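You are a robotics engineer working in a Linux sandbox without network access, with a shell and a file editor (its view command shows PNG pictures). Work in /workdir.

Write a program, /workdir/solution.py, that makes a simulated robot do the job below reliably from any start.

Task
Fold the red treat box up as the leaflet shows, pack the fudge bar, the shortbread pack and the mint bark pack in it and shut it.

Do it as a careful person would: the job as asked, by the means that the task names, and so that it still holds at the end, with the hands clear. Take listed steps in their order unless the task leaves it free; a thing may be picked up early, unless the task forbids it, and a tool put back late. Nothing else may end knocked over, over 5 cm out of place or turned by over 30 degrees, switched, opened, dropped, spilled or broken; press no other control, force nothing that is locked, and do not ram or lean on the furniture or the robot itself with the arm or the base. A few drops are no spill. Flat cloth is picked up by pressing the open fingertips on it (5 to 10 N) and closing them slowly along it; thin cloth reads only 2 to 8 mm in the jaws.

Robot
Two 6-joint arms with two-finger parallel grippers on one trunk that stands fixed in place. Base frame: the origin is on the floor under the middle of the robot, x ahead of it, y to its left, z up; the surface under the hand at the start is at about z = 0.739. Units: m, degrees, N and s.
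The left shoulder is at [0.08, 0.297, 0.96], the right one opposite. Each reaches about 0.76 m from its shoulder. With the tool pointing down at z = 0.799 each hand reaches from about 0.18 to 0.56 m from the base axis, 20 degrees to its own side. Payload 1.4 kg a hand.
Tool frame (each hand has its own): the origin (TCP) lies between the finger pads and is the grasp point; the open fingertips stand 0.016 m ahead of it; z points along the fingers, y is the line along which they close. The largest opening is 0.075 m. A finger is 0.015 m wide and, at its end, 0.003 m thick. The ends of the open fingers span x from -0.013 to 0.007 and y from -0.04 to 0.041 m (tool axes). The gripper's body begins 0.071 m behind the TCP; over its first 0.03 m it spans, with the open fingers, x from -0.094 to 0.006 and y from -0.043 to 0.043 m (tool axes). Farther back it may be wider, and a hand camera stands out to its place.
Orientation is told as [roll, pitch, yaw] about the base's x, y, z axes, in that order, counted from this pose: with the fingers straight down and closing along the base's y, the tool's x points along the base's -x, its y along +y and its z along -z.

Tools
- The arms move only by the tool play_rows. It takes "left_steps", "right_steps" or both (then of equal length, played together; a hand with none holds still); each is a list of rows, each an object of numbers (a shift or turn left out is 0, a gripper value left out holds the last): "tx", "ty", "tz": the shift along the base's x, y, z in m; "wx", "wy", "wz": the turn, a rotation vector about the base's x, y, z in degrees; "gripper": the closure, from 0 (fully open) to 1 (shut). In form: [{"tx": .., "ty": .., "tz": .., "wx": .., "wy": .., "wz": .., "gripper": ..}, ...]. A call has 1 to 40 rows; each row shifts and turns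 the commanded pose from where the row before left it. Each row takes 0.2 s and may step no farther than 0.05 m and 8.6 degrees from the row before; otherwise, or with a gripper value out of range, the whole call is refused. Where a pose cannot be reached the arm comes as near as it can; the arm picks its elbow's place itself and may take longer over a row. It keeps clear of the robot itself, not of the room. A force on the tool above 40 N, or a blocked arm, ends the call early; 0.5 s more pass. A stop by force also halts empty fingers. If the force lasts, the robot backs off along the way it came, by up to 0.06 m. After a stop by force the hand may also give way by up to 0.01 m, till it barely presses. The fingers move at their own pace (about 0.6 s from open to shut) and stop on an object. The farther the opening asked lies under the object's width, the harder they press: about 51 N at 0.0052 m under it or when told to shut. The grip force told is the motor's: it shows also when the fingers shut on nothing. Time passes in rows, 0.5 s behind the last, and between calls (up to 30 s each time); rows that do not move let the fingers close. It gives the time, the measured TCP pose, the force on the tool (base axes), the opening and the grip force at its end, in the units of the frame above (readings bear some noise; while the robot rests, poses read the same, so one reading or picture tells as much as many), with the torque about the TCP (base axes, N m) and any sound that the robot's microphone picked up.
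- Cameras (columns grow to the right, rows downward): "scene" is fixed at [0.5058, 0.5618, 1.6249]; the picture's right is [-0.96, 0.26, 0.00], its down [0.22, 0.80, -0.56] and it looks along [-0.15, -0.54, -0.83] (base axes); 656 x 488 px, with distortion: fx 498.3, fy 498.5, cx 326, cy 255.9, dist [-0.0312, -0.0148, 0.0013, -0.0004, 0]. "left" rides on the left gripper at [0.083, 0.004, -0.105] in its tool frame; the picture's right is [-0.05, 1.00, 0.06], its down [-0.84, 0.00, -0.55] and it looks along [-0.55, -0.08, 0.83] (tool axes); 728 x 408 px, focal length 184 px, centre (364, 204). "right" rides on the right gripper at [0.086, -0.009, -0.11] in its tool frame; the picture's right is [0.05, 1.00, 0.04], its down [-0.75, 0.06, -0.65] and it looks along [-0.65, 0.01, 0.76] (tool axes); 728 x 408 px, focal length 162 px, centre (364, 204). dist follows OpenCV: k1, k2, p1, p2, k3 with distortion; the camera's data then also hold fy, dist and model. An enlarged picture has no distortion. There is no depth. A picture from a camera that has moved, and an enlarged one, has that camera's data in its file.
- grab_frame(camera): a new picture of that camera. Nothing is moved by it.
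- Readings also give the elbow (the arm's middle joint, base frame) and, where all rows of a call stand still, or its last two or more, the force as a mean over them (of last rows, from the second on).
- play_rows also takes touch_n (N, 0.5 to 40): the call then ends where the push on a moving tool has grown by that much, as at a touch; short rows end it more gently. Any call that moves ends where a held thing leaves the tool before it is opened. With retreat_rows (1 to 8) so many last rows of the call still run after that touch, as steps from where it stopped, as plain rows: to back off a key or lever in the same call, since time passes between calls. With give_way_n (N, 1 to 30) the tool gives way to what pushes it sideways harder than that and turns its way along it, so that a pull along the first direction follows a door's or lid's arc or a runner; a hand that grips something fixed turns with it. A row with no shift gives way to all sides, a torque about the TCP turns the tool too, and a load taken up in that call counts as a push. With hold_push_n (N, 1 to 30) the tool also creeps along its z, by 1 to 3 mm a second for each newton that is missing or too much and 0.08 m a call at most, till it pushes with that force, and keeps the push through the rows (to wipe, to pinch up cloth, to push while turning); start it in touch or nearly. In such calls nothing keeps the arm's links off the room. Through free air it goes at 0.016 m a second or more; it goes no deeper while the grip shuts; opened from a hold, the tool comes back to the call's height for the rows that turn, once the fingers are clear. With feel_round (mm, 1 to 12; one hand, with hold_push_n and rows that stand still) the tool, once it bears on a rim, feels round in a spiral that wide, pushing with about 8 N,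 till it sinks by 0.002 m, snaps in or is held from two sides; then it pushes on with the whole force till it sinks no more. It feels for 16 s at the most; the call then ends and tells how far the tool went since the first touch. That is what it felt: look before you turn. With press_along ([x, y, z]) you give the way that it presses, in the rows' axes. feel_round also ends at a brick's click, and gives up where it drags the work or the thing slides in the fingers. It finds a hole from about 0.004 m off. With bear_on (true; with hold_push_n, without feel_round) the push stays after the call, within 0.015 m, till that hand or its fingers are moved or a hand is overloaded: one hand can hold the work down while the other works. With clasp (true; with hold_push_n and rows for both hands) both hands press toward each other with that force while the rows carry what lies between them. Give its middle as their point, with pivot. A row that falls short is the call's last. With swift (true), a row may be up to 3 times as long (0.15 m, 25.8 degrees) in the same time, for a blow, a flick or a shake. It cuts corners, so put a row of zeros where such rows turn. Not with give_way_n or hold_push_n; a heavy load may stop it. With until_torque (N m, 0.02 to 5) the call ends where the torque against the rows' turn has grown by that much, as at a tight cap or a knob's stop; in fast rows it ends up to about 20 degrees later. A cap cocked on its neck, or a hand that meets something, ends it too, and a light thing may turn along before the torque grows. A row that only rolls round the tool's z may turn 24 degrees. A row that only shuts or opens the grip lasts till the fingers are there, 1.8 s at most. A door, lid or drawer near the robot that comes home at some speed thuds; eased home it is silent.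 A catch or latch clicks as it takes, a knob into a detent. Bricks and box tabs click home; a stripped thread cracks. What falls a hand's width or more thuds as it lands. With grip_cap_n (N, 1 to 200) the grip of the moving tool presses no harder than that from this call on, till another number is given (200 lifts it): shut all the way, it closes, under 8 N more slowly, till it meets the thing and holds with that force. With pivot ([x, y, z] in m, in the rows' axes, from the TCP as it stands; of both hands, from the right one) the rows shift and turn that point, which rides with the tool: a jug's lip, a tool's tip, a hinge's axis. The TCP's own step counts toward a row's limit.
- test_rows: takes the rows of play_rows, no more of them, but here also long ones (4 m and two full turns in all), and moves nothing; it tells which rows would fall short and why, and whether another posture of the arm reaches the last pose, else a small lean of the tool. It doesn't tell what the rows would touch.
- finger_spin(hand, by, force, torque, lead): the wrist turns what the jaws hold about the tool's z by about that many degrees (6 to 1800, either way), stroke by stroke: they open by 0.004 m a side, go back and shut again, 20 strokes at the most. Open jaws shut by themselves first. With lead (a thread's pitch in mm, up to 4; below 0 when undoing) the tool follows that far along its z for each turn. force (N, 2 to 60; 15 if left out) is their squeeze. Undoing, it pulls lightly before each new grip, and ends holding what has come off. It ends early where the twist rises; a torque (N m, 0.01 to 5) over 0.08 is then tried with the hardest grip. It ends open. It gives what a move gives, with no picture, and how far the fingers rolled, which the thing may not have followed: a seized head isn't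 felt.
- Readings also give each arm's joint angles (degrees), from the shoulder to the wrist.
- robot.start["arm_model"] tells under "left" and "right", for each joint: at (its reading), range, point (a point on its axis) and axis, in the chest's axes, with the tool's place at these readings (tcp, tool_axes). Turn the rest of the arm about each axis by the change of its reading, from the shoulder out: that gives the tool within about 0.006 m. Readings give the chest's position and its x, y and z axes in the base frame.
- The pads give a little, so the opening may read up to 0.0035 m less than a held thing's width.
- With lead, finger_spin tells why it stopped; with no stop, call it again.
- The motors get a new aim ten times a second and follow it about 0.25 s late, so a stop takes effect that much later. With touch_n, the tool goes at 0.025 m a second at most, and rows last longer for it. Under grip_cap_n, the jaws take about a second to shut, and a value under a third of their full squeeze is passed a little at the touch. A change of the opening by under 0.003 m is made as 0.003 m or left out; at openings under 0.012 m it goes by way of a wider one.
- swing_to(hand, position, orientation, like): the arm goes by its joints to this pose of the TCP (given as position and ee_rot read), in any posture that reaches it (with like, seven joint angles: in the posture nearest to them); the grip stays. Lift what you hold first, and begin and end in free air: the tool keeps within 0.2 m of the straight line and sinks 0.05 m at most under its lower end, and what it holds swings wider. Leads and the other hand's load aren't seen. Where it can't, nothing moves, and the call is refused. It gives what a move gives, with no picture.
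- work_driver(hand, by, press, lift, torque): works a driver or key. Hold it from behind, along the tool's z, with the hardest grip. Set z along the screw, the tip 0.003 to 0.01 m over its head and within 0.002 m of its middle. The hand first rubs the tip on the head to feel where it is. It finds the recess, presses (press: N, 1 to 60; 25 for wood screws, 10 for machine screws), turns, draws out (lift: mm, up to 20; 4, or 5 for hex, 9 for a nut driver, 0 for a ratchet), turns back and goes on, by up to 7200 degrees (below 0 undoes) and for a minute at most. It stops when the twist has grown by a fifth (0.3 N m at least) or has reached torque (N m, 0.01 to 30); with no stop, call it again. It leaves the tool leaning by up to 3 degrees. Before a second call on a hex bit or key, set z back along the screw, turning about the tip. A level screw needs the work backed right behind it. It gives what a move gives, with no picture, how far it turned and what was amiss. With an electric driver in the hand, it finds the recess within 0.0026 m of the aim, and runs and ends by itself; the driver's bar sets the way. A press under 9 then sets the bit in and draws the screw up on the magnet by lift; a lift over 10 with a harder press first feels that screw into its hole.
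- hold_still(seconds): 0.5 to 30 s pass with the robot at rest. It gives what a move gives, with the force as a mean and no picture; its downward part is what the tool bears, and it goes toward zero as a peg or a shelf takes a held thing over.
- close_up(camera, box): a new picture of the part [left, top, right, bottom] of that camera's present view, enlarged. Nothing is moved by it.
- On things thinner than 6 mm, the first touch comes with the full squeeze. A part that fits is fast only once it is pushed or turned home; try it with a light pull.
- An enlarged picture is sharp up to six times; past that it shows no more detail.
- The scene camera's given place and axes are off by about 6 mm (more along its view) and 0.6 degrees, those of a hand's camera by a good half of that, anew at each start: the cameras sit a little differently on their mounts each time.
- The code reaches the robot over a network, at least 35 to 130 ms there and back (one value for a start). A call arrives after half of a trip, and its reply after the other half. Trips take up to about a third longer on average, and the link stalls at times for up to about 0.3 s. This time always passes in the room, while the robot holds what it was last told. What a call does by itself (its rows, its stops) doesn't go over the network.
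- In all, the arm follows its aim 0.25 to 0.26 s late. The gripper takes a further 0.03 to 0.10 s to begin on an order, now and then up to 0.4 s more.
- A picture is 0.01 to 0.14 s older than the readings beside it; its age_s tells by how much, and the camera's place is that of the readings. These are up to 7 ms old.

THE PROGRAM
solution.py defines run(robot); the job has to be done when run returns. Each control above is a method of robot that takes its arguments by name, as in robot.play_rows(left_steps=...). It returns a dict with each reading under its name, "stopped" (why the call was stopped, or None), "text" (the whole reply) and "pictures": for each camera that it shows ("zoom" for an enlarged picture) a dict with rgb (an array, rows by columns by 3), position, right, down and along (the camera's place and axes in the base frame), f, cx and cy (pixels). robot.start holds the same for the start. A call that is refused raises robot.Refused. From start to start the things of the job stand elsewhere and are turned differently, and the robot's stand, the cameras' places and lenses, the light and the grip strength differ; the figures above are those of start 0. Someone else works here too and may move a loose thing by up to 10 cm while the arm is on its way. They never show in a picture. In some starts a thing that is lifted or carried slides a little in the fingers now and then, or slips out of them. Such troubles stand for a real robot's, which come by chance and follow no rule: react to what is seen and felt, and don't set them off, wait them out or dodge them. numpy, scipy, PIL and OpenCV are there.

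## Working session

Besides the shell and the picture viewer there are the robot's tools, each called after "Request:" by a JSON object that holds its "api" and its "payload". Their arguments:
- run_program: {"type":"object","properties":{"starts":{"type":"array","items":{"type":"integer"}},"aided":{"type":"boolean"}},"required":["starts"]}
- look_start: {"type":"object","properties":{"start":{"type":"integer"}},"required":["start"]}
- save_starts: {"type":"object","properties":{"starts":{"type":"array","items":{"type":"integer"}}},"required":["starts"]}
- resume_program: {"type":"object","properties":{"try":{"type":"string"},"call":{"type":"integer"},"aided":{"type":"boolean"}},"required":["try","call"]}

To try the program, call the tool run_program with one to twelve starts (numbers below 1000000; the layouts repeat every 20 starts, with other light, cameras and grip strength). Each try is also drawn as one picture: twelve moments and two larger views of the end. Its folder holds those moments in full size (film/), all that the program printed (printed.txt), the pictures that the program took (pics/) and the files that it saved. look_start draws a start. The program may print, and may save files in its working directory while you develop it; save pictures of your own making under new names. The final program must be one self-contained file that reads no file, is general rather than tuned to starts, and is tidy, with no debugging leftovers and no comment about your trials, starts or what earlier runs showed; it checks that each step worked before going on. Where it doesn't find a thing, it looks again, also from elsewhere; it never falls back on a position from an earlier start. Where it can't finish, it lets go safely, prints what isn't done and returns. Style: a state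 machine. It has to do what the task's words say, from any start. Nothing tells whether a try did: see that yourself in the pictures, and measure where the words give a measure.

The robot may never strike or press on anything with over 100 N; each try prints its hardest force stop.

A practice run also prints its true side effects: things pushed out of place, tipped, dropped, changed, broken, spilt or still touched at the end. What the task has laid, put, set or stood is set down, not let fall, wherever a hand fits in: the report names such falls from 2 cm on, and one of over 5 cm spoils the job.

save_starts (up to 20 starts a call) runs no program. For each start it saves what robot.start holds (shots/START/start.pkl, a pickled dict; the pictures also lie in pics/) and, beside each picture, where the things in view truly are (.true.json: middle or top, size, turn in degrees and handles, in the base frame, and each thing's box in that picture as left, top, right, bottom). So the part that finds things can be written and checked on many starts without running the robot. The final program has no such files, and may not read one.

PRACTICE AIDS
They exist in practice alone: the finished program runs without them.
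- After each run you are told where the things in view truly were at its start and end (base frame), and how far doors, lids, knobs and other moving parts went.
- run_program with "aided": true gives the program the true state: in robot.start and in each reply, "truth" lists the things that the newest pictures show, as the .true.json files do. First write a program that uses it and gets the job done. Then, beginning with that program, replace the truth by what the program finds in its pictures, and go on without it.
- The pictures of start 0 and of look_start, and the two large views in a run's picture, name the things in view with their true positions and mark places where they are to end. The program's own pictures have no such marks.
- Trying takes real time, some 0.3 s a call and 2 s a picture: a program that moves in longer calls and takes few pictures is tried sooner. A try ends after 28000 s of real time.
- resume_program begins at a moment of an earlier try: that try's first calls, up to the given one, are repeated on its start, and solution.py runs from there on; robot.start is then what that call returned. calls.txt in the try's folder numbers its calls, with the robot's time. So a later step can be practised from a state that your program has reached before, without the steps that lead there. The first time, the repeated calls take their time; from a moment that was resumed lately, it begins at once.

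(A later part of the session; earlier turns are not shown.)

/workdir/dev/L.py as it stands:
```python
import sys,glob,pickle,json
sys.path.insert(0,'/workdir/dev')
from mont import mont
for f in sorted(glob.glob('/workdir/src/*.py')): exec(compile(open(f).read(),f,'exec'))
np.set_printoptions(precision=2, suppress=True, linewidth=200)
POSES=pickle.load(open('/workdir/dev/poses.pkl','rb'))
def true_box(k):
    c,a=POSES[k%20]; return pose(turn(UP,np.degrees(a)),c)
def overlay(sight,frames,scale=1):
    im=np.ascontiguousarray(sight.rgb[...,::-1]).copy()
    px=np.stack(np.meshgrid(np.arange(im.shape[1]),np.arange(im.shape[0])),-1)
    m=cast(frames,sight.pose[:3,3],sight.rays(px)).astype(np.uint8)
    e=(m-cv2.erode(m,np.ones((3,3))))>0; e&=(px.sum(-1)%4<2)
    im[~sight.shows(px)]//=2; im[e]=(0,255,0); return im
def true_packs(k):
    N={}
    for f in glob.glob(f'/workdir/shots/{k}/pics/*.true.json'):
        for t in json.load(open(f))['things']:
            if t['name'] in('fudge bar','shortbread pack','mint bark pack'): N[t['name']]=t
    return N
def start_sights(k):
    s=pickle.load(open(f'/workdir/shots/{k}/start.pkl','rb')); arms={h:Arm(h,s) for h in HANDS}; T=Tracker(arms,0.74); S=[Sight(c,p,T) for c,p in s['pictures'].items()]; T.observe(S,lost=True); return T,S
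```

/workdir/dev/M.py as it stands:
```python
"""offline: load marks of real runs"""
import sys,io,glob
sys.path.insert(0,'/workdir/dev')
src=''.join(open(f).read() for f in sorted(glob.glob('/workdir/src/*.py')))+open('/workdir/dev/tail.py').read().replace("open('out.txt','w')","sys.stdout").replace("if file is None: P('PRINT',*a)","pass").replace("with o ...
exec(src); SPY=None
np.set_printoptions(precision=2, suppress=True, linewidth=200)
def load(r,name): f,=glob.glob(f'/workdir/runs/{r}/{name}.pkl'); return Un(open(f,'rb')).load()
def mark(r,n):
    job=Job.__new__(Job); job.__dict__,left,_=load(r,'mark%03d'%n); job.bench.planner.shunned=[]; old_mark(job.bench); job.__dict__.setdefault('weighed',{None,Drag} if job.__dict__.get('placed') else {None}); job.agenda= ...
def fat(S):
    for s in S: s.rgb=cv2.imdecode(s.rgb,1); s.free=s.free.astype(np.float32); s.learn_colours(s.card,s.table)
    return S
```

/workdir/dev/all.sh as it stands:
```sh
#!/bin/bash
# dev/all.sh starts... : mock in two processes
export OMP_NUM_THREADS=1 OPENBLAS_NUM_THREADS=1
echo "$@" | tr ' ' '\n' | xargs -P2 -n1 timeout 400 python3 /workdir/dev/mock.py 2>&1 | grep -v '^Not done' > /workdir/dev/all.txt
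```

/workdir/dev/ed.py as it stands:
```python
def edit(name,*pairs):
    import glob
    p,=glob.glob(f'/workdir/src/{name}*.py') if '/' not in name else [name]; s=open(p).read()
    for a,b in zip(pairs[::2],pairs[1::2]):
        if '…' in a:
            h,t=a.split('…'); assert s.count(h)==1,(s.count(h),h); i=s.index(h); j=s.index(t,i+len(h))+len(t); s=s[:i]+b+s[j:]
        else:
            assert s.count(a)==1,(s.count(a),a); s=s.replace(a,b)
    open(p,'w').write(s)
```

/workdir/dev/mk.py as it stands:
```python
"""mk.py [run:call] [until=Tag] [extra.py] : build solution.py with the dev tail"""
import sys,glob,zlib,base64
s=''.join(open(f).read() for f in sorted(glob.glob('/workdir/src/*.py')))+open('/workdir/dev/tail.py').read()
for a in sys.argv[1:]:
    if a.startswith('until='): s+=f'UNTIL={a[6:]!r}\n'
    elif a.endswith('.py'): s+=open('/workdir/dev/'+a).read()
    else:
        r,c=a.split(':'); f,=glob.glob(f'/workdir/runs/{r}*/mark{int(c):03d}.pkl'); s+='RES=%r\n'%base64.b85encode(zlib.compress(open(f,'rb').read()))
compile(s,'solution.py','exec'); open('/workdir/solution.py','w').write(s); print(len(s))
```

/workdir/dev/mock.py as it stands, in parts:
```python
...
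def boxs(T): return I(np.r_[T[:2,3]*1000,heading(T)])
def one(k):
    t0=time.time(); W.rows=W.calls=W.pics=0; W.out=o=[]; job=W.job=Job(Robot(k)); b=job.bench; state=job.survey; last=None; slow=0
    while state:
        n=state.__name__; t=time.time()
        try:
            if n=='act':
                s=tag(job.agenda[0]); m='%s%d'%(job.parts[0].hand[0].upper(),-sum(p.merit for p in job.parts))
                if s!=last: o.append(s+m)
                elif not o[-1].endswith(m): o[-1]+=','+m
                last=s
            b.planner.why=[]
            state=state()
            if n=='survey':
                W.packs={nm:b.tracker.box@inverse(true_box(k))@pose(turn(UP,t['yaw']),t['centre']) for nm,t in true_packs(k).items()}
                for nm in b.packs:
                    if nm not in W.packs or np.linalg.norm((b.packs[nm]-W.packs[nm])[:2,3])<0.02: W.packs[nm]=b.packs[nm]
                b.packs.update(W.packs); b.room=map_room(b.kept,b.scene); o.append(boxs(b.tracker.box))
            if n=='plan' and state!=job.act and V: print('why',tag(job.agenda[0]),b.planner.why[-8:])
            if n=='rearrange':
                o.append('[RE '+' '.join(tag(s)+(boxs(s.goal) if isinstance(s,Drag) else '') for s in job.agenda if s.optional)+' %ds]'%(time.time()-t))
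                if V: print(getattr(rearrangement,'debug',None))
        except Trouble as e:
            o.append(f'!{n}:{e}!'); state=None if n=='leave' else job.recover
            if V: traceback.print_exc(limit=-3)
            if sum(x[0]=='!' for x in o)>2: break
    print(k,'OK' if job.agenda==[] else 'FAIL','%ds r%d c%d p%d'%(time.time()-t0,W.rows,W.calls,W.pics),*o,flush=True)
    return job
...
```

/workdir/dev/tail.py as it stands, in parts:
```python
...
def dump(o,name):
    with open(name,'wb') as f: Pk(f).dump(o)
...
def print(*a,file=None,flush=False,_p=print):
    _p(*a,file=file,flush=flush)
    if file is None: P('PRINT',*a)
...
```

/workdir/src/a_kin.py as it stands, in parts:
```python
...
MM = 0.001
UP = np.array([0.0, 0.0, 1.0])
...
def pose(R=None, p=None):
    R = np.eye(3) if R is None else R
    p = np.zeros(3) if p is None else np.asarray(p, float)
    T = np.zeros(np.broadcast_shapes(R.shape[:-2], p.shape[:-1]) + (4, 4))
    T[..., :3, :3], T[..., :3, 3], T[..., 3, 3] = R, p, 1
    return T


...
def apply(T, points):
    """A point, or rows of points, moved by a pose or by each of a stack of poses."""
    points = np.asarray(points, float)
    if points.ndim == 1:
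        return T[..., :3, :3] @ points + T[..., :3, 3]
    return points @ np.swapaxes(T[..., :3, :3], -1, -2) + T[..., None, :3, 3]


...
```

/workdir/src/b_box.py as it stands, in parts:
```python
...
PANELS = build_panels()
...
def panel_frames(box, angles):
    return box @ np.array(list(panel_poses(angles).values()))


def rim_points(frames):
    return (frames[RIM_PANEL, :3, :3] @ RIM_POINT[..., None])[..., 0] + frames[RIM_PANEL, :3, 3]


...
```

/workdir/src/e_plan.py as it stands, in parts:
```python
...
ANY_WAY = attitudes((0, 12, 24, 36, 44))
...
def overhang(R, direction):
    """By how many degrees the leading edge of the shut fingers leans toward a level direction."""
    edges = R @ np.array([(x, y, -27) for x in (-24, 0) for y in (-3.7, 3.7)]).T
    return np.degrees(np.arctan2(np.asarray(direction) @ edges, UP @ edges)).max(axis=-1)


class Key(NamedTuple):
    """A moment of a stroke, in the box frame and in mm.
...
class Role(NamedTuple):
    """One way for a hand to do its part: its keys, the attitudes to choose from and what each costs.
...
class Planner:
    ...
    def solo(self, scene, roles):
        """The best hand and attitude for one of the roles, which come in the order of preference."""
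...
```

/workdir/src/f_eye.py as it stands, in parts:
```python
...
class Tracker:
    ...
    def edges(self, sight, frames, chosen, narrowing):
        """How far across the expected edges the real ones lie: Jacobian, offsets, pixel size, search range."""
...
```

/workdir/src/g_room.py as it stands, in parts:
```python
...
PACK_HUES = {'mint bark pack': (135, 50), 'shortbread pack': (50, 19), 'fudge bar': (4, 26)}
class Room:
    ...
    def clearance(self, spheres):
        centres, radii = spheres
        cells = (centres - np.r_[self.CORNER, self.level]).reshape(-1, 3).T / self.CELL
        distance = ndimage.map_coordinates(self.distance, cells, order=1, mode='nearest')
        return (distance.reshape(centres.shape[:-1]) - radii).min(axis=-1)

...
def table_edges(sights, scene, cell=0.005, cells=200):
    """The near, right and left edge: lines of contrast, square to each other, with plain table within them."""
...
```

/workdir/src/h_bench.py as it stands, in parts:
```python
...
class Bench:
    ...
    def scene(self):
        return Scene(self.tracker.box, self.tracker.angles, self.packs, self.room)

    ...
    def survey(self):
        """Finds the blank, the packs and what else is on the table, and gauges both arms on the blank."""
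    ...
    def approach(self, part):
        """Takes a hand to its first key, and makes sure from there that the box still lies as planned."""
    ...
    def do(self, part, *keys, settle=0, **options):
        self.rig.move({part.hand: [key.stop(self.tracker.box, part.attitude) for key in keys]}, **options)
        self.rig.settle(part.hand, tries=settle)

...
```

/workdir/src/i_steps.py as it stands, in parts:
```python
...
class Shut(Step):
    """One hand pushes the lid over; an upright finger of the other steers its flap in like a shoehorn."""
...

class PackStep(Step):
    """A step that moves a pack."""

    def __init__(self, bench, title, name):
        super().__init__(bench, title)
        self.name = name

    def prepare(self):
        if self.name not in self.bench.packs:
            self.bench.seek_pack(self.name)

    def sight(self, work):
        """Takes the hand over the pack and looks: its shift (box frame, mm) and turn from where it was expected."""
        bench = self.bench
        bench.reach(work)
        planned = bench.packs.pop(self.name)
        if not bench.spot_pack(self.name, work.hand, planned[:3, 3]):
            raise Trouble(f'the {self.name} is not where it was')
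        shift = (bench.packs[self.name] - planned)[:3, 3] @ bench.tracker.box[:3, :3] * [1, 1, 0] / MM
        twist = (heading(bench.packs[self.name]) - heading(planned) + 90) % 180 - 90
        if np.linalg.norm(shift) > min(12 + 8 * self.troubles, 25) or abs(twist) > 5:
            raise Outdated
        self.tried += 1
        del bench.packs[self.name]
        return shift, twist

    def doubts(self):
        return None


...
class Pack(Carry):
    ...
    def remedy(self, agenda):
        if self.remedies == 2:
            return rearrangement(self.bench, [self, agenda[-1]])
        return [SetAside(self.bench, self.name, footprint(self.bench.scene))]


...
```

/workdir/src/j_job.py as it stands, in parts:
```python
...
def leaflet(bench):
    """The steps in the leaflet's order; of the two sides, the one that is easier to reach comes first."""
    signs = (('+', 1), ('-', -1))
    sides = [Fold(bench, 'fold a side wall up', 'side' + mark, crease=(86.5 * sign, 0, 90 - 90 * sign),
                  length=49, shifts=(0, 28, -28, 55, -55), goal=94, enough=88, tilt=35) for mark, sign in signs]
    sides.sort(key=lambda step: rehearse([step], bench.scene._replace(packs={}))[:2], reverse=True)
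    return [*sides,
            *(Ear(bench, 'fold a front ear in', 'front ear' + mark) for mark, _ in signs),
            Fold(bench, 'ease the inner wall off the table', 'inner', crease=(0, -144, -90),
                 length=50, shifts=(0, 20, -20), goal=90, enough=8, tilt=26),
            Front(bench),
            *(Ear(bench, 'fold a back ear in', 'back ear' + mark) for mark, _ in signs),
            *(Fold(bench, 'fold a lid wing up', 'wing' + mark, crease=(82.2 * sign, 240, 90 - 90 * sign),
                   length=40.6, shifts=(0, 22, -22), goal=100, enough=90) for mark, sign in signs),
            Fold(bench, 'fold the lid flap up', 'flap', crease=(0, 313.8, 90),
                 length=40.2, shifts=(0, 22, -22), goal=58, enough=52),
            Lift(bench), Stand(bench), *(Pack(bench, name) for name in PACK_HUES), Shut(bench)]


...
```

View /workdir/dev/a.png

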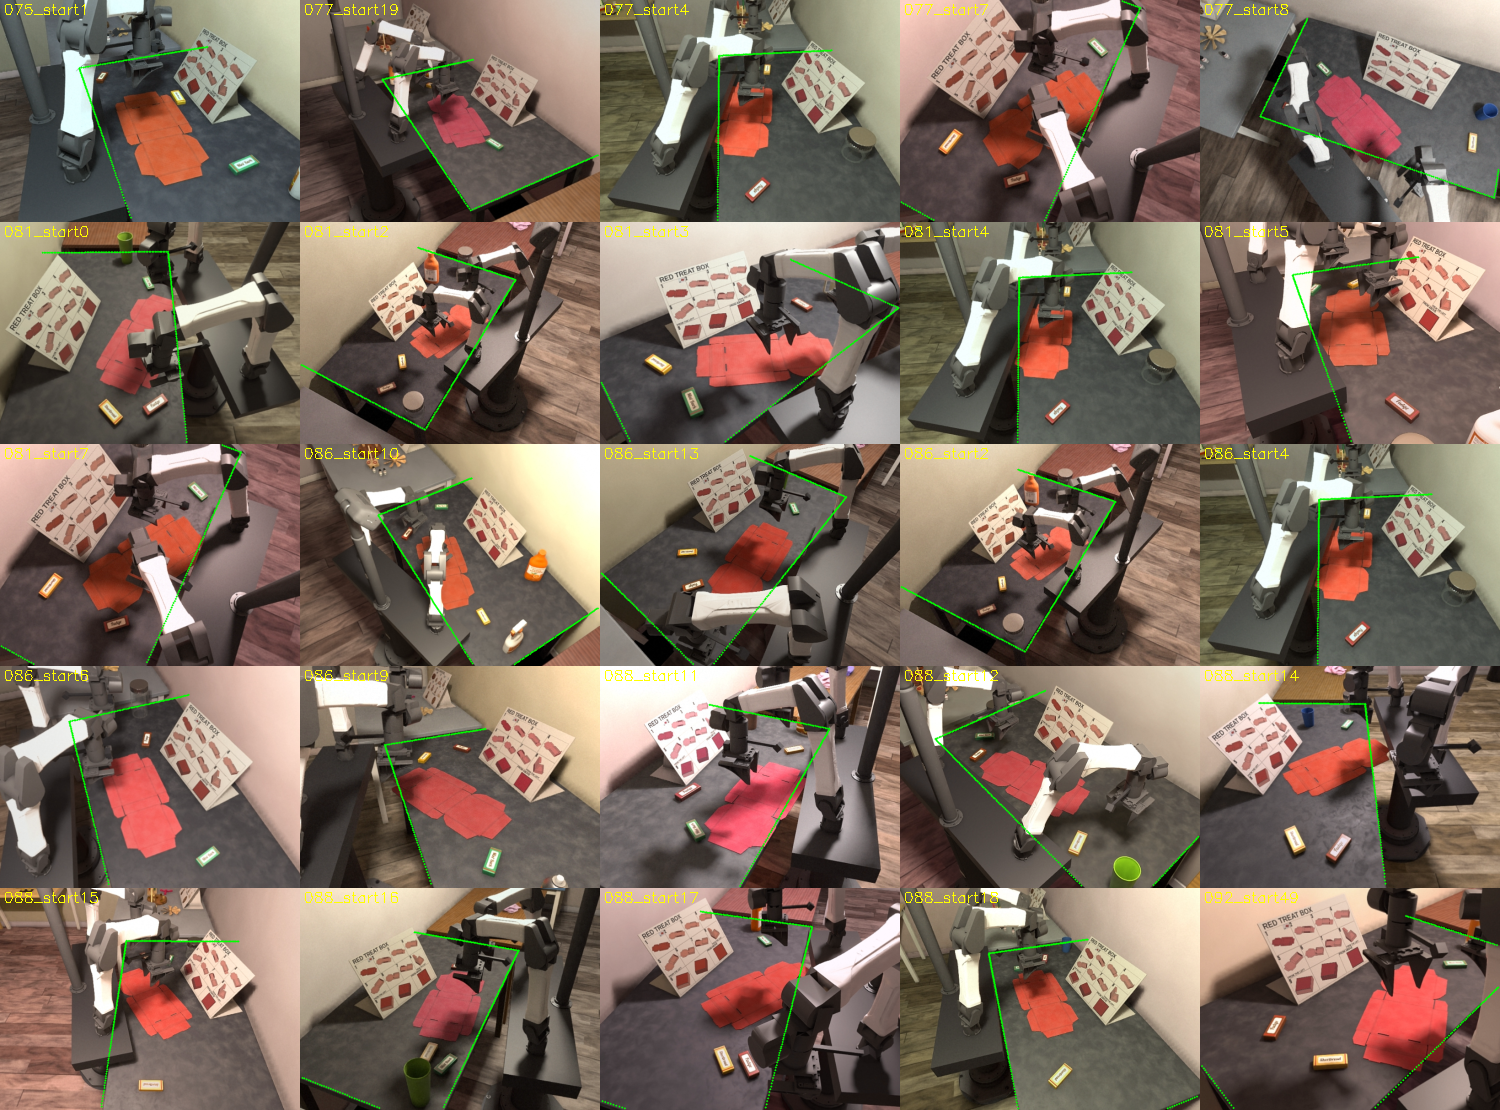

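```bash
cd /workdir && cat > dev/t.py <<'E'
from ed import edit
edit('i',"class PackStep(Step):",'''class Nudge(Step):
    """Pushes the shut box, with the fingertips on the middle of a wall, till it stands wholly on the table."""
    tries = 4
    HALF = np.array([88, 93, 0])
    CORNERS = np.array([(1, 1, 0), (1, -1, 0), (-1, -1, 0), (-1, 1, 0)]) * HALF * MM

    def __init__(self, bench):
        super().__init__(bench, 'push the box wholly onto the table')

    def inset(self, box):
        return self.bench.room.inset(apply(box, self.CORNERS)).min()

    def done(self):
        return self.inset(self.bench.tracker.box) > 0.008

    def plan(self, scene):
        roles = []
        for way in np.array([(1, 0, 0), (-1, 0, 0), (0, 1, 0), (0, -1, 0)]):
            goal, length = scene.box, 0
            while length < 150 and self.inset(goal) < 0.022:
                further = goal @ pose(None, 10 * MM * way)
                if scene.room.clearance((rim_points(panel_frames(further, scene.angles)), 0)) < 0.015:
                    break
                goal, length = further, length + 10
            if self.inset(goal) > self.inset(scene.box) + 0.004:
                path = (-15, 85, 0), (-15, 24, 0), (0, 24, 1.5), (length, 24, 1.5), (length - 15, 24, 0), (length - 15, 85, 0)
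                keys = [Key((pushed - self.HALF - 4) * way + height * UP, force=push * way, speed=0.035)
                        for pushed, height, push in path]
                upright = ANY_WAY[overhang(ANY_WAY, way) < 0]
                cost = 4 * (1 + upright[:, 2, 2]) + length / 50 + 200 * max(0.02 - self.inset(goal), 0)
                roles.append(Role(keys, upright, cost, tuple(PANELS), 70, goal))
        return self.bench.planner.solo(scene, sorted(roles, key=lambda role: role.cost.min()))

    def act(self, work):
        bench, keys = self.bench, work.role.keys
        bench.approach(work)
        self.tried += 1
        bench.do(work, keys[1], settle=2)
        bench.do(work, *keys[2:4], rest=1)
        bench.do(work, *keys[4:])
        bench.tracker.box = work.role.stroke

    def doubts(self):
        return []

    def remedy(self, agenda):
        return []


class PackStep(Step):''',
"                path = (-15, 85, 0), (-15, 24, 0), (0, 24, 1.5), (length, 24, 1.5), (length - 15, 24, 0), (length - 15, 85, 0)\n",
"                path = ((-15, 85, 0), (-15, 24, 0), (0, 24, 1.5),\n                        (length, 24, 1.5), (length - 15, 24, 0), (length - 15, 85, 0))\n",
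"[self, agenda[-1]])","[self] + [step for step in agenda if step.outcome])")
edit('j',"for name in PACK_HUES), Shut(bench)]","for name in PACK_HUES), Shut(bench), Nudge(bench)]")
edit('/workdir/dev/mock.py',"def one(k):\n","def one(k):\n    E=pickle.load(open('/workdir/dev/edges.pkl','rb')); L.table_edges=lambda *a:E[k%20]\n")
E
dev/py dev/t.py; cat > dev/t2.py <<'E'
from M import *
E={}
for f in sorted(glob.glob('/workdir/runs/*/survey.pkl')):
    r=f.split('/')[3]; S,sc,tb,tp=load(r,'survey'); E[int(r[9:])%20]=table_edges(fat(S),sc)
pickle.dump(E,open('/workdir/dev/edges.pkl','wb')); print(len(E))
E
dev/py dev/t2.py; dev/all.sh 8 9 3 28 29 23; cut -c1-700 dev/all.txt
```

```text
20
9 OK 48s r3326 c346 p172 (433 167 -140) Fold:s+L0 [RE SetAs:mbp Drag:(421 35 -174) 32s] SetAs:mbpR2 Drag:L0 Fold:s-L1,L0 Ear:fe+L0 Ear:fe-L0 Fold:iL1 Front:L0 Ear:be+R1 Ear:be-R2 Fold:w+R4,R5,R6,R7 Fold:w-R0 Fold:fR0 Lift:R0 Stand:R7 Pack:mbpR0 Pack:spL0 [RE SetAs:fb 0s] SetAs:fbL4 Pack:fbL6 Shut:R1 Nudge:L0
3 OK 37s r3366 c338 p166 (453 344 159) Fold:s-L0 [RE Drag:(395 35 -174) 20s] Drag:L0 Fold:s+L1 Ear:fe+L1 Ear:fe-L0 Fold:iL1 Front:L0 Ear:be+R2 Ear:be-R2 Fold:w+R0,R2,R4 Fold:w-R0 Fold:fR0 Lift:R0 Stand:R7 Pack:mbpL0 Pack:spL2 [RE SetAs:fb 0s] SetAs:fbR15 Pack:fbR7 Shut:R1 Nudge:L0
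8 OK 112s r3500 c349 p176 (337 333 1) Fold:s+L0,L5 [RE SetAs:mbp Drag:(447 -10 6) 50s] SetAs:mbpL7 Drag:L0 Fold:s-L3,L2,L5 Ear:fe+R2 Ear:fe-R1 Fold:iR1 [RE Drag:(395 90 -12) 43s] Drag:L0 Front:R2 Ear:be+L2 Ear:be-L7 Fold:w+L0 Fold:w-L1,L3,L4 Fold:fL0 Lift:L0 [RE Drag:(434 40 0) 2s] Drag:L0 Stand:L9 Pack:mbpL4 Pack:spR9 Pack:fbL7 Shut:L1 Nudge:L2
29 OK 50s r3356 c346 p172 (433 167 -140) Fold:s+L0 [RE SetAs:mbp Drag:(421 35 -174) 33s] SetAs:mbpR2 Drag:L0 Fold:s-L1,L0 Ear:fe+L0 Ear:fe-L1 Fold:iL1 Front:L1 Ear:be+R1 Ear:be-R2 Fold:w+R2,R3,R6 Fold:w-R0 Fold:fR0 Lift:R0 Stand:R8 Pack:mbpR1 Pack:spL0 [RE SetAs:fb 0s] SetAs:fbL3 Pack:fbL6 Shut:R0 Nudge:L0
23 OK 39s r3392 c338 p168 (449 341 158) Fold:s-L0 [RE Drag:(395 35 -174) 20s] Drag:L0 Fold:s+L1 Ear:fe+L0 Ear:fe-L0 Fold:iL1 Front:L1 Ear:be+R1 Ear:be-R3 Fold:w+R1,R2,R4,R6 Fold:w-R0 Fold:fR1 Lift:R0 Stand:R9 Pack:mbpL0 Pack:spL2 [RE SetAs:fb 0s] SetAs:fbR15 Pack:fbR10 Shut:R2 Nudge:L0
28 OK 131s r3349 c342 p170 (334 344 1) Fold:s+L0,L4 [RE SetAs:mbp Drag:(447 15 12) 53s] SetAs:mbpL8 Drag:L0 Fold:s-L2 Ear:fe+R1 Ear:fe-R1 Fold:iR1 [RE Drag:(434 40 -6) 61s] Drag:L0 Front:R10 Ear:be+L2 Ear:be-L8 Fold:w+L0 Fold:w-L7,L10,L12 Fold:fL0 Lift:L0 Stand:L9 Pack:mbpL4 Pack:spR8 Pack:fbL7 Shut:L1 Nudge:L2
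```

```bash
cd /workdir && cat > dev/t.py <<'E'
from ed import edit
edit('g',"return scores.max(), scores.argmax()","return scores.max(), scores.argmax()","(cells - np.array(rows)) * cell","(cells + 1 - np.array(rows)) * cell")
edit('i',"tracker.box) > 0.008","tracker.box) > 0.012","self.inset(goal) < 0.022","self.inset(goal) < 0.025","200 * max(0.02 - self","200 * max(0.025 - self")
E
dev/py dev/t.py; dev/py dev/t2.py; dev/all.sh 8 28; cut -c1-700 dev/all.txt; python3 dev/mk.py
```

```text
20
28 OK 107s r3358 c343 p170 (334 344 1) Fold:s+L0,L4 [RE SetAs:mbp Drag:(434 40 -6) 47s] SetAs:mbpL8 Drag:L0 Fold:s-R2,R5 Ear:fe+R0 Ear:fe-R0 Fold:iR1 [RE Drag:(434 40 -6) 46s] Drag:L0 Front:R10 Ear:be+L2 Ear:be-L8 Fold:w+L0 Fold:w-L7,L10,L12 Fold:fL0 Lift:L0 Stand:L9 Pack:mbpL4 Pack:spR8 Pack:fbL7 Shut:L1 Nudge:L2
8 OK 107s r3442 c347 p174 (337 333 1) Fold:s+L0,L5 [RE SetAs:mbp Drag:(447 -10 6) 47s] SetAs:mbpL7 Drag:L0 Fold:s-L3,L2,L5 Ear:fe+R2 Ear:fe-R1 Fold:iR1 [RE Drag:(421 40 -12) 43s] Drag:L0 Front:R1 Ear:be+L3 Ear:be-L7 Fold:w+L0 Fold:w-L8,L11,L12 Fold:fL0 Lift:L0 [RE Drag:(434 40 0) 2s] Drag:L0 Stand:L9 Pack:mbpL4 Pack:spR9 Pack:fbL7 Shut:L1 Nudge:L1
135190
```

Request:
{"api": "run_program", "payload": {"starts": [48,49,68,63], "aided": true}}

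```text
start 48: the program ran to its end; ended at 1392 s after 761 calls; force stops 0; side effects: none; picture: runs/093_start48/film.png
truly, at the start (base frame, m): red treat box middle [0.336, 0.338, 0.749], turned 1.0 degrees; fudge bar middle [0.088, 0.683, 0.758], turned -60.0 degrees; red treat box inside top [0.336, 0.34, 0.751], turned 1.0 degrees; shortbread pack middle [0.704, -0.086, 0.758], turned 37.0 degrees; mint bark pack middle [0.372, 0.757, 0.758], turned 93.0 degrees; red treat box left lid wing middle [0.233, 0.568, 0.749], turned to 0.0 degrees (shut 90.0, open 0.0); red treat box inner wall middle [0.338, 0.167, 0.749], turned to 0.0 degrees (shut 90.0, open 0.0); red treat box left back ear middle [0.224, 0.453, 0.749], turned to 0.0 degrees (shut 90.0, open 0.0); red treat box wall top middle [0.337, 0.194, 0.749], turned to -0.0 degrees (shut 90.0, open 0.0); red treat box left front ear middle [0.226, 0.22, 0.749], turned to -0.0 degrees (shut 90.0, open 0.0); red treat box front wall middle [0.337, 0.222, 0.749], turned to -0.0 degrees (shut 90.0, open 0.0); red treat box lid middle [0.334, 0.566, 0.749], turned to 0.0 degrees (shut 90.0, open 0.0); red treat box back wall middle [0.335, 0.455, 0.749], turned to -0.0 degrees (shut 90.0, open 0.0); red treat box lid flap middle [0.333, 0.672, 0.749], turned to 0.0 degrees (shut 90.0, open 0.0); red treat box left side middle [0.225, 0.337, 0.749], turned to 0.0 degrees (shut 90.0, open 0.0); red treat box right front ear middle [0.448, 0.222, 0.749], turned to -0.0 degrees (shut 90.0, open 0.0)
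truly, at the end (base frame, m): red treat box middle [0.551, 0.015, 0.749], turned 1.0 degrees; red treat box inside top [0.551, 0.017, 0.751], turned 1.0 degrees
truly, parts that move: red treat box left lid wing turns from 90 (shut) to 0 (open) degrees: 0 at the start, 0 to 164.1 on the way, 87.9 at the end; red treat box inner wall turns from 90 (shut) to 0 (open) degrees: 0 at the start, 0 to 124.8 on the way, 91.5 at the end; red treat box left back ear turns from 90 (shut) to 0 (open) degrees: 0 at the start, -35.2 to 165.3 on the way, 89.5 at the end; red treat box wall top turns from 90 (shut) to 0 (open) degrees: -0 at the start, -0 to 89.7 on the way, 87.6 at the end; red treat box left front ear turns from 90 (shut) to 0 (open) degrees: -0 at the start, -34.8 to 165.6 on the way, 89.6 at the end; red treat box front wall turns from 90 (shut) to 0 (open) degrees: -0 at the start, -0.1 to 90.6 on the way, 89.4 at the end; red treat box lid turns from 90 (shut) to 0 (open) degrees: 0 at the start, -1.5 to 94 on the way, 94 at the end; red treat box back wall turns from 90 (shut) to 0 (open) degrees: -0 at the start, -0.5 to 90.5 on the way, 88.2 at the end
The box is folded, packed and shut.

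start 49: the program ran to its end; ended at 1324 s after 716 calls; force stops 0; side effects: none; picture: runs/093_start49/film.png
truly, at the start (base frame, m): red treat box middle [0.438, 0.17, 0.735], turned -140.0 degrees; fudge bar middle [0.628, 0.537, 0.743], turned -41.0 degrees; red treat box inside top [0.439, 0.169, 0.737], turned -140.0 degrees; shortbread pack middle [0.409, 0.458, 0.744], turned -118.0 degrees; mint bark pack middle [0.588, -0.238, 0.744], turned -121.0 degrees; red treat box right side middle [0.353, 0.099, 0.735], turned to 0.0 degrees (shut 90.0, open 0.0); red treat box inner wall middle [0.329, 0.302, 0.735], turned to 0.0 degrees (shut 90.0, open 0.0); red treat box wall top middle [0.346, 0.281, 0.735], turned to -0.0 degrees (shut 90.0, open 0.0); red treat box right back ear middle [0.427, 0.01, 0.735], turned to 0.0 degrees (shut 90.0, open 0.0); red treat box front wall middle [0.364, 0.26, 0.735], turned to -0.0 degrees (shut 90.0, open 0.0); red treat box right front ear middle [0.278, 0.189, 0.735], turned to -0.0 degrees (shut 90.0, open 0.0); red treat box left front ear middle [0.449, 0.331, 0.735], turned to -0.0 degrees (shut 90.0, open 0.0); red treat box right lid wing middle [0.508, -0.072, 0.735], turned to 0.0 degrees (shut 90.0, open 0.0); red treat box back wall middle [0.513, 0.081, 0.735], turned to -0.0 degrees (shut 90.0, open 0.0); red treat box left side middle [0.524, 0.241, 0.735], turned to 0.0 degrees (shut 90.0, open 0.0); red treat box lid middle [0.584, -0.005, 0.735], turned to 0.0 degrees (shut 90.0, open 0.0)
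truly, at the end (base frame, m): red treat box middle [0.407, 0.008, 0.735], turned 179.0 degrees; fudge bar middle [0.628, 0.537, 0.743], turned -41.0 degrees; red treat box inside top [0.407, 0.007, 0.737], turned 179.0 degrees; shortbread pack middle [0.409, 0.458, 0.744], turned -118.0 degrees; mint bark pack middle [0.528, -0.392, 0.744], turned 170.0 degrees; red treat box lid flap middle [0.4, -0.306, 0.806], turned to 47.2 degrees (shut 90.0, open 0.0); red treat box right lid wing middle [0.32, -0.211, 0.781], turned to 89.6 degrees (shut 90.0, open 0.0); red treat box wall top middle [0.409, 0.097, 0.785], turned to 88.8 degrees (shut 90.0, open 0.0); red treat box lid middle [0.402, -0.215, 0.762], turned to 15.9 degrees (shut 90.0, open 0.0)
truly, parts that move: red treat box right side turns from 90 (shut) to 0 (open) degrees: 0 at the start, 0 to 150.1 on the way, 89.2 at the end; red treat box inner wall turns from 90 (shut) to 0 (open) degrees: 0 at the start, 0 to 108.5 on the way, 90.3 at the end; red treat box wall top turns from 90 (shut) to 0 (open) degrees: -0 at the start, -0 to 96.3 on the way, 88.8 at the end; red treat box right back ear turns from 90 (shut) to 0 (open) degrees: 0 at the start, -32.9 to 164.8 on the way, 84.8 at the end; red treat box front wall turns from 90 (shut) to 0 (open) degrees: -0 at the start, -0.1 to 90.5 on the way, 89.4 at the end; red treat box right front ear turns from 90 (shut) to 0 (open) degrees: -0 at the start, -32.5 to 172 on the way, 89.6 at the end; red treat box left front ear turns from 90 (shut) to 0 (open) degrees: -0 at the start, -32 to 161.7 on the way, 89.6 at the end; red treat box right lid wing turns from 90 (shut) to 0 (open) degrees: 0 at the start, 0 to 160.3 on the way, 89.6 at the end
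Not done: raise the back wall; pack the mint bark pack; pack the shortbread pack; pack the fudge bar; shut the lid; push the box wholly onto the table.

start 68: the program ran to its end; ended at 1541 s after 828 calls; force stops 0; side effects: none; picture: runs/093_start68/film.png
truly, at the start (base frame, m): red treat box middle [0.336, 0.338, 0.749], turned 1.0 degrees; fudge bar middle [0.088, 0.683, 0.758], turned -60.0 degrees; red treat box inside top [0.336, 0.34, 0.751], turned 1.0 degrees; shortbread pack middle [0.704, -0.086, 0.758], turned 37.0 degrees; mint bark pack middle [0.372, 0.757, 0.758], turned 93.0 degrees; red treat box back wall middle [0.335, 0.455, 0.749], turned to -0.0 degrees (shut 90.0, open 0.0); red treat box right side middle [0.447, 0.34, 0.749], turned to 0.0 degrees (shut 90.0, open 0.0); red treat box left side middle [0.225, 0.337, 0.749], turned to 0.0 degrees (shut 90.0, open 0.0); red treat box right back ear middle [0.446, 0.455, 0.749], turned to 0.0 degrees (shut 90.0, open 0.0); red treat box left back ear middle [0.224, 0.453, 0.749], turned to 0.0 degrees (shut 90.0, open 0.0); red treat box inner wall middle [0.338, 0.167, 0.749], turned to 0.0 degrees (shut 90.0, open 0.0); red treat box front wall middle [0.337, 0.222, 0.749], turned to -0.0 degrees (shut 90.0, open 0.0); red treat box wall top middle [0.337, 0.194, 0.749], turned to -0.0 degrees (shut 90.0, open 0.0); red treat box lid middle [0.334, 0.566, 0.749], turned to 0.0 degrees (shut 90.0, open 0.0); red treat box left front ear middle [0.226, 0.22, 0.749], turned to -0.0 degrees (shut 90.0, open 0.0); red treat box right front ear middle [0.448, 0.222, 0.749], turned to -0.0 degrees (shut 90.0, open 0.0)
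truly, at the end (base frame, m): red treat box middle [0.549, 0.021, 0.749], turned 0.0 degrees; red treat box inside top [0.549, 0.023, 0.751], turned 0.0 degrees
truly, parts that move: red treat box back wall turns from 90 (shut) to 0 (open) degrees: -0 at the start, -2.7 to 90.5 on the way, 87.6 at the end; red treat box right side turns from 90 (shut) to 0 (open) degrees: 0 at the start, 0 to 148.6 on the way, 89.6 at the end; red treat box left side turns from 90 (shut) to 0 (open) degrees: 0 at the start, 0 to 156.2 on the way, 89.6 at the end; red treat box right back ear turns from 90 (shut) to 0 (open) degrees: 0 at the start, -28.7 to 166.3 on the way, 89.4 at the end; red treat box left back ear turns from 90 (shut) to 0 (open) degrees: 0 at the start, -55 to 168.1 on the way, 89.5 at the end; red treat box inner wall turns from 90 (shut) to 0 (open) degrees: 0 at the start, 0 to 107.8 on the way, 90.3 at the end; red treat box front wall turns from 90 (shut) to 0 (open) degrees: -0 at the start, -0.1 to 90.6 on the way, 89.4 at the end; red treat box wall top turns from 90 (shut) to 0 (open) degrees: -0 at the start, -0 to 97.9 on the way, 88.9 at the end
The box is folded, packed and shut.

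start 63: the program ran to its end; ended at 1562 s after 828 calls; force stops 1, the hardest at 40 N; side effects: none; picture: runs/093_start63/film.png
truly, at the start (base frame, m): red treat box middle [0.46, 0.337, 0.745], turned 158.0 degrees; fudge bar middle [0.641, -0.07, 0.754], turned -170.0 degrees; red treat box inside top [0.459, 0.335, 0.746], turned 158.0 degrees; shortbread pack middle [0.577, 0.656, 0.753], turned 27.0 degrees; mint bark pack middle [0.356, 0.597, 0.753], turned 179.0 degrees; red treat box lid flap middle [0.337, 0.026, 0.745], turned to 0.0 degrees (shut 90.0, open 0.0); red treat box right lid wing middle [0.281, 0.16, 0.745], turned to 0.0 degrees (shut 90.0, open 0.0); red treat box lid middle [0.376, 0.125, 0.745], turned to 0.0 degrees (shut 90.0, open 0.0); red treat box right side middle [0.357, 0.378, 0.745], turned to 0.0 degrees (shut 90.0, open 0.0); red treat box left lid wing middle [0.469, 0.085, 0.745], turned to 0.0 degrees (shut 90.0, open 0.0); red treat box right back ear middle [0.314, 0.27, 0.745], turned to 0.0 degrees (shut 90.0, open 0.0); red treat box right front ear middle [0.4, 0.487, 0.745], turned to -0.0 degrees (shut 90.0, open 0.0); red treat box back wall middle [0.417, 0.229, 0.745], turned to -0.0 degrees (shut 90.0, open 0.0); red treat box front wall middle [0.503, 0.445, 0.745], turned to -0.0 degrees (shut 90.0, open 0.0); red treat box wall top middle [0.513, 0.471, 0.745], turned to -0.0 degrees (shut 90.0, open 0.0); red treat box left back ear middle [0.52, 0.188, 0.745], turned to 0.0 degrees (shut 90.0, open 0.0)
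truly, at the end (base frame, m): red treat box middle [0.397, 0.021, 0.745], turned -179.0 degrees; fudge bar middle [0.641, -0.07, 0.754], turned -170.0 degrees; red treat box inside top [0.397, 0.019, 0.746], turned -179.0 degrees; shortbread pack middle [0.577, 0.656, 0.753], turned 27.0 degrees; mint bark pack middle [0.356, 0.597, 0.753], turned 179.0 degrees; red treat box lid flap middle [0.401, -0.29, 0.825], turned to 49.0 degrees (shut 90.0, open 0.0); red treat box right lid wing middle [0.318, -0.199, 0.796], turned to 89.6 degrees (shut 90.0, open 0.0); red treat box lid middle [0.4, -0.201, 0.777], turned to 17.1 degrees (shut 90.0, open 0.0)
truly, parts that move: red treat box lid flap turns from 90 (shut) to 0 (open) degrees: 0 at the start, 0 to 114.1 on the way, 49 at the end; red treat box right lid wing turns from 90 (shut) to 0 (open) degrees: 0 at the start, 0 to 165 on the way, 89.6 at the end; red treat box lid turns from 90 (shut) to 0 (open) degrees: 0 at the start, -0.4 to 39 on the way, 17.1 at the end; red treat box right side turns from 90 (shut) to 0 (open) degrees: 0 at the start, 0 to 149.3 on the way, 89.1 at the end; red treat box left lid wing turns from 90 (shut) to 0 (open) degrees: 0 at the start, 0 to 166.7 on the way, 91 at the end; red treat box right back ear turns from 90 (shut) to 0 (open) degrees: 0 at the start, -31.1 to 164.2 on the way, 82.9 at the end; red treat box right front ear turns from 90 (shut) to 0 (open) degrees: -0 at the start, -30.6 to 167.1 on the way, 89.6 at the end; red treat box back wall turns from 90 (shut) to 0 (open) degrees: -0 at the start, -0.5 to 5.5 on the way, 2.7 at the end
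Setback in act: the box has been moved.
Not done: raise the back wall; pack the mint bark pack; pack the shortbread pack; pack the fudge bar; shut the lid; push the box wholly onto the table.
```

```bash
cd /workdir && python3 dev/brief.py 093 | cut -c1-220 | head -120
```

```text
093_start48 |80 side+ 11 20 30 58 78 83 86 |173 ^mbp |192 Drag |202 side- 29/21 33 63 81 86 |270 fe+ 78 |293 fe- 85 |316 inner 28/4 4 30/6 6 |351 Drag |364 Front be-~-13/-2* clk clk |416 be+ 81 |439 be- 86 |461 wing+ 15 

093_start49 |81 side+ 22 36 61 79 86 |148 ^mbp |167 Drag |180 side- 0 0 0 6 24 38 38 68 83 87 |302 Drag |315 fe+ 89 |338 fe- 83 |361 inner 4 10 |389 Front clk clk |436 be+ 85 |459 be- 77 77 |486 wing+ 24 62 87 91 |539 wi

093_start63 |81 side- 5 8 14 22 29 F40 29 33 62 82 86 |200 Drag |211 side+ 5 -5/20 20 30 68 85 |282 fe+ 86 |304 fe- 83 |327 inner 5 9 12 12 |369 Front clk clk |417 be+ 85 |439 be- 79 |462 wing+ 2/12 41/35 81 89 93 |531 w

093_start68 |82 side+ 7 13 23 32 62 80 85 |173 ^mbp |190 Drag |201 side- 19 27 39 61 78 84 90 |303 fe+ 86 |325 fe- 86 |348 inner 4 9 |376 Drag |389 Front be-~-30/-1* clk clk |435 be+ -6 86 |458 be- 87 |481 wing+ 17 38 90
```

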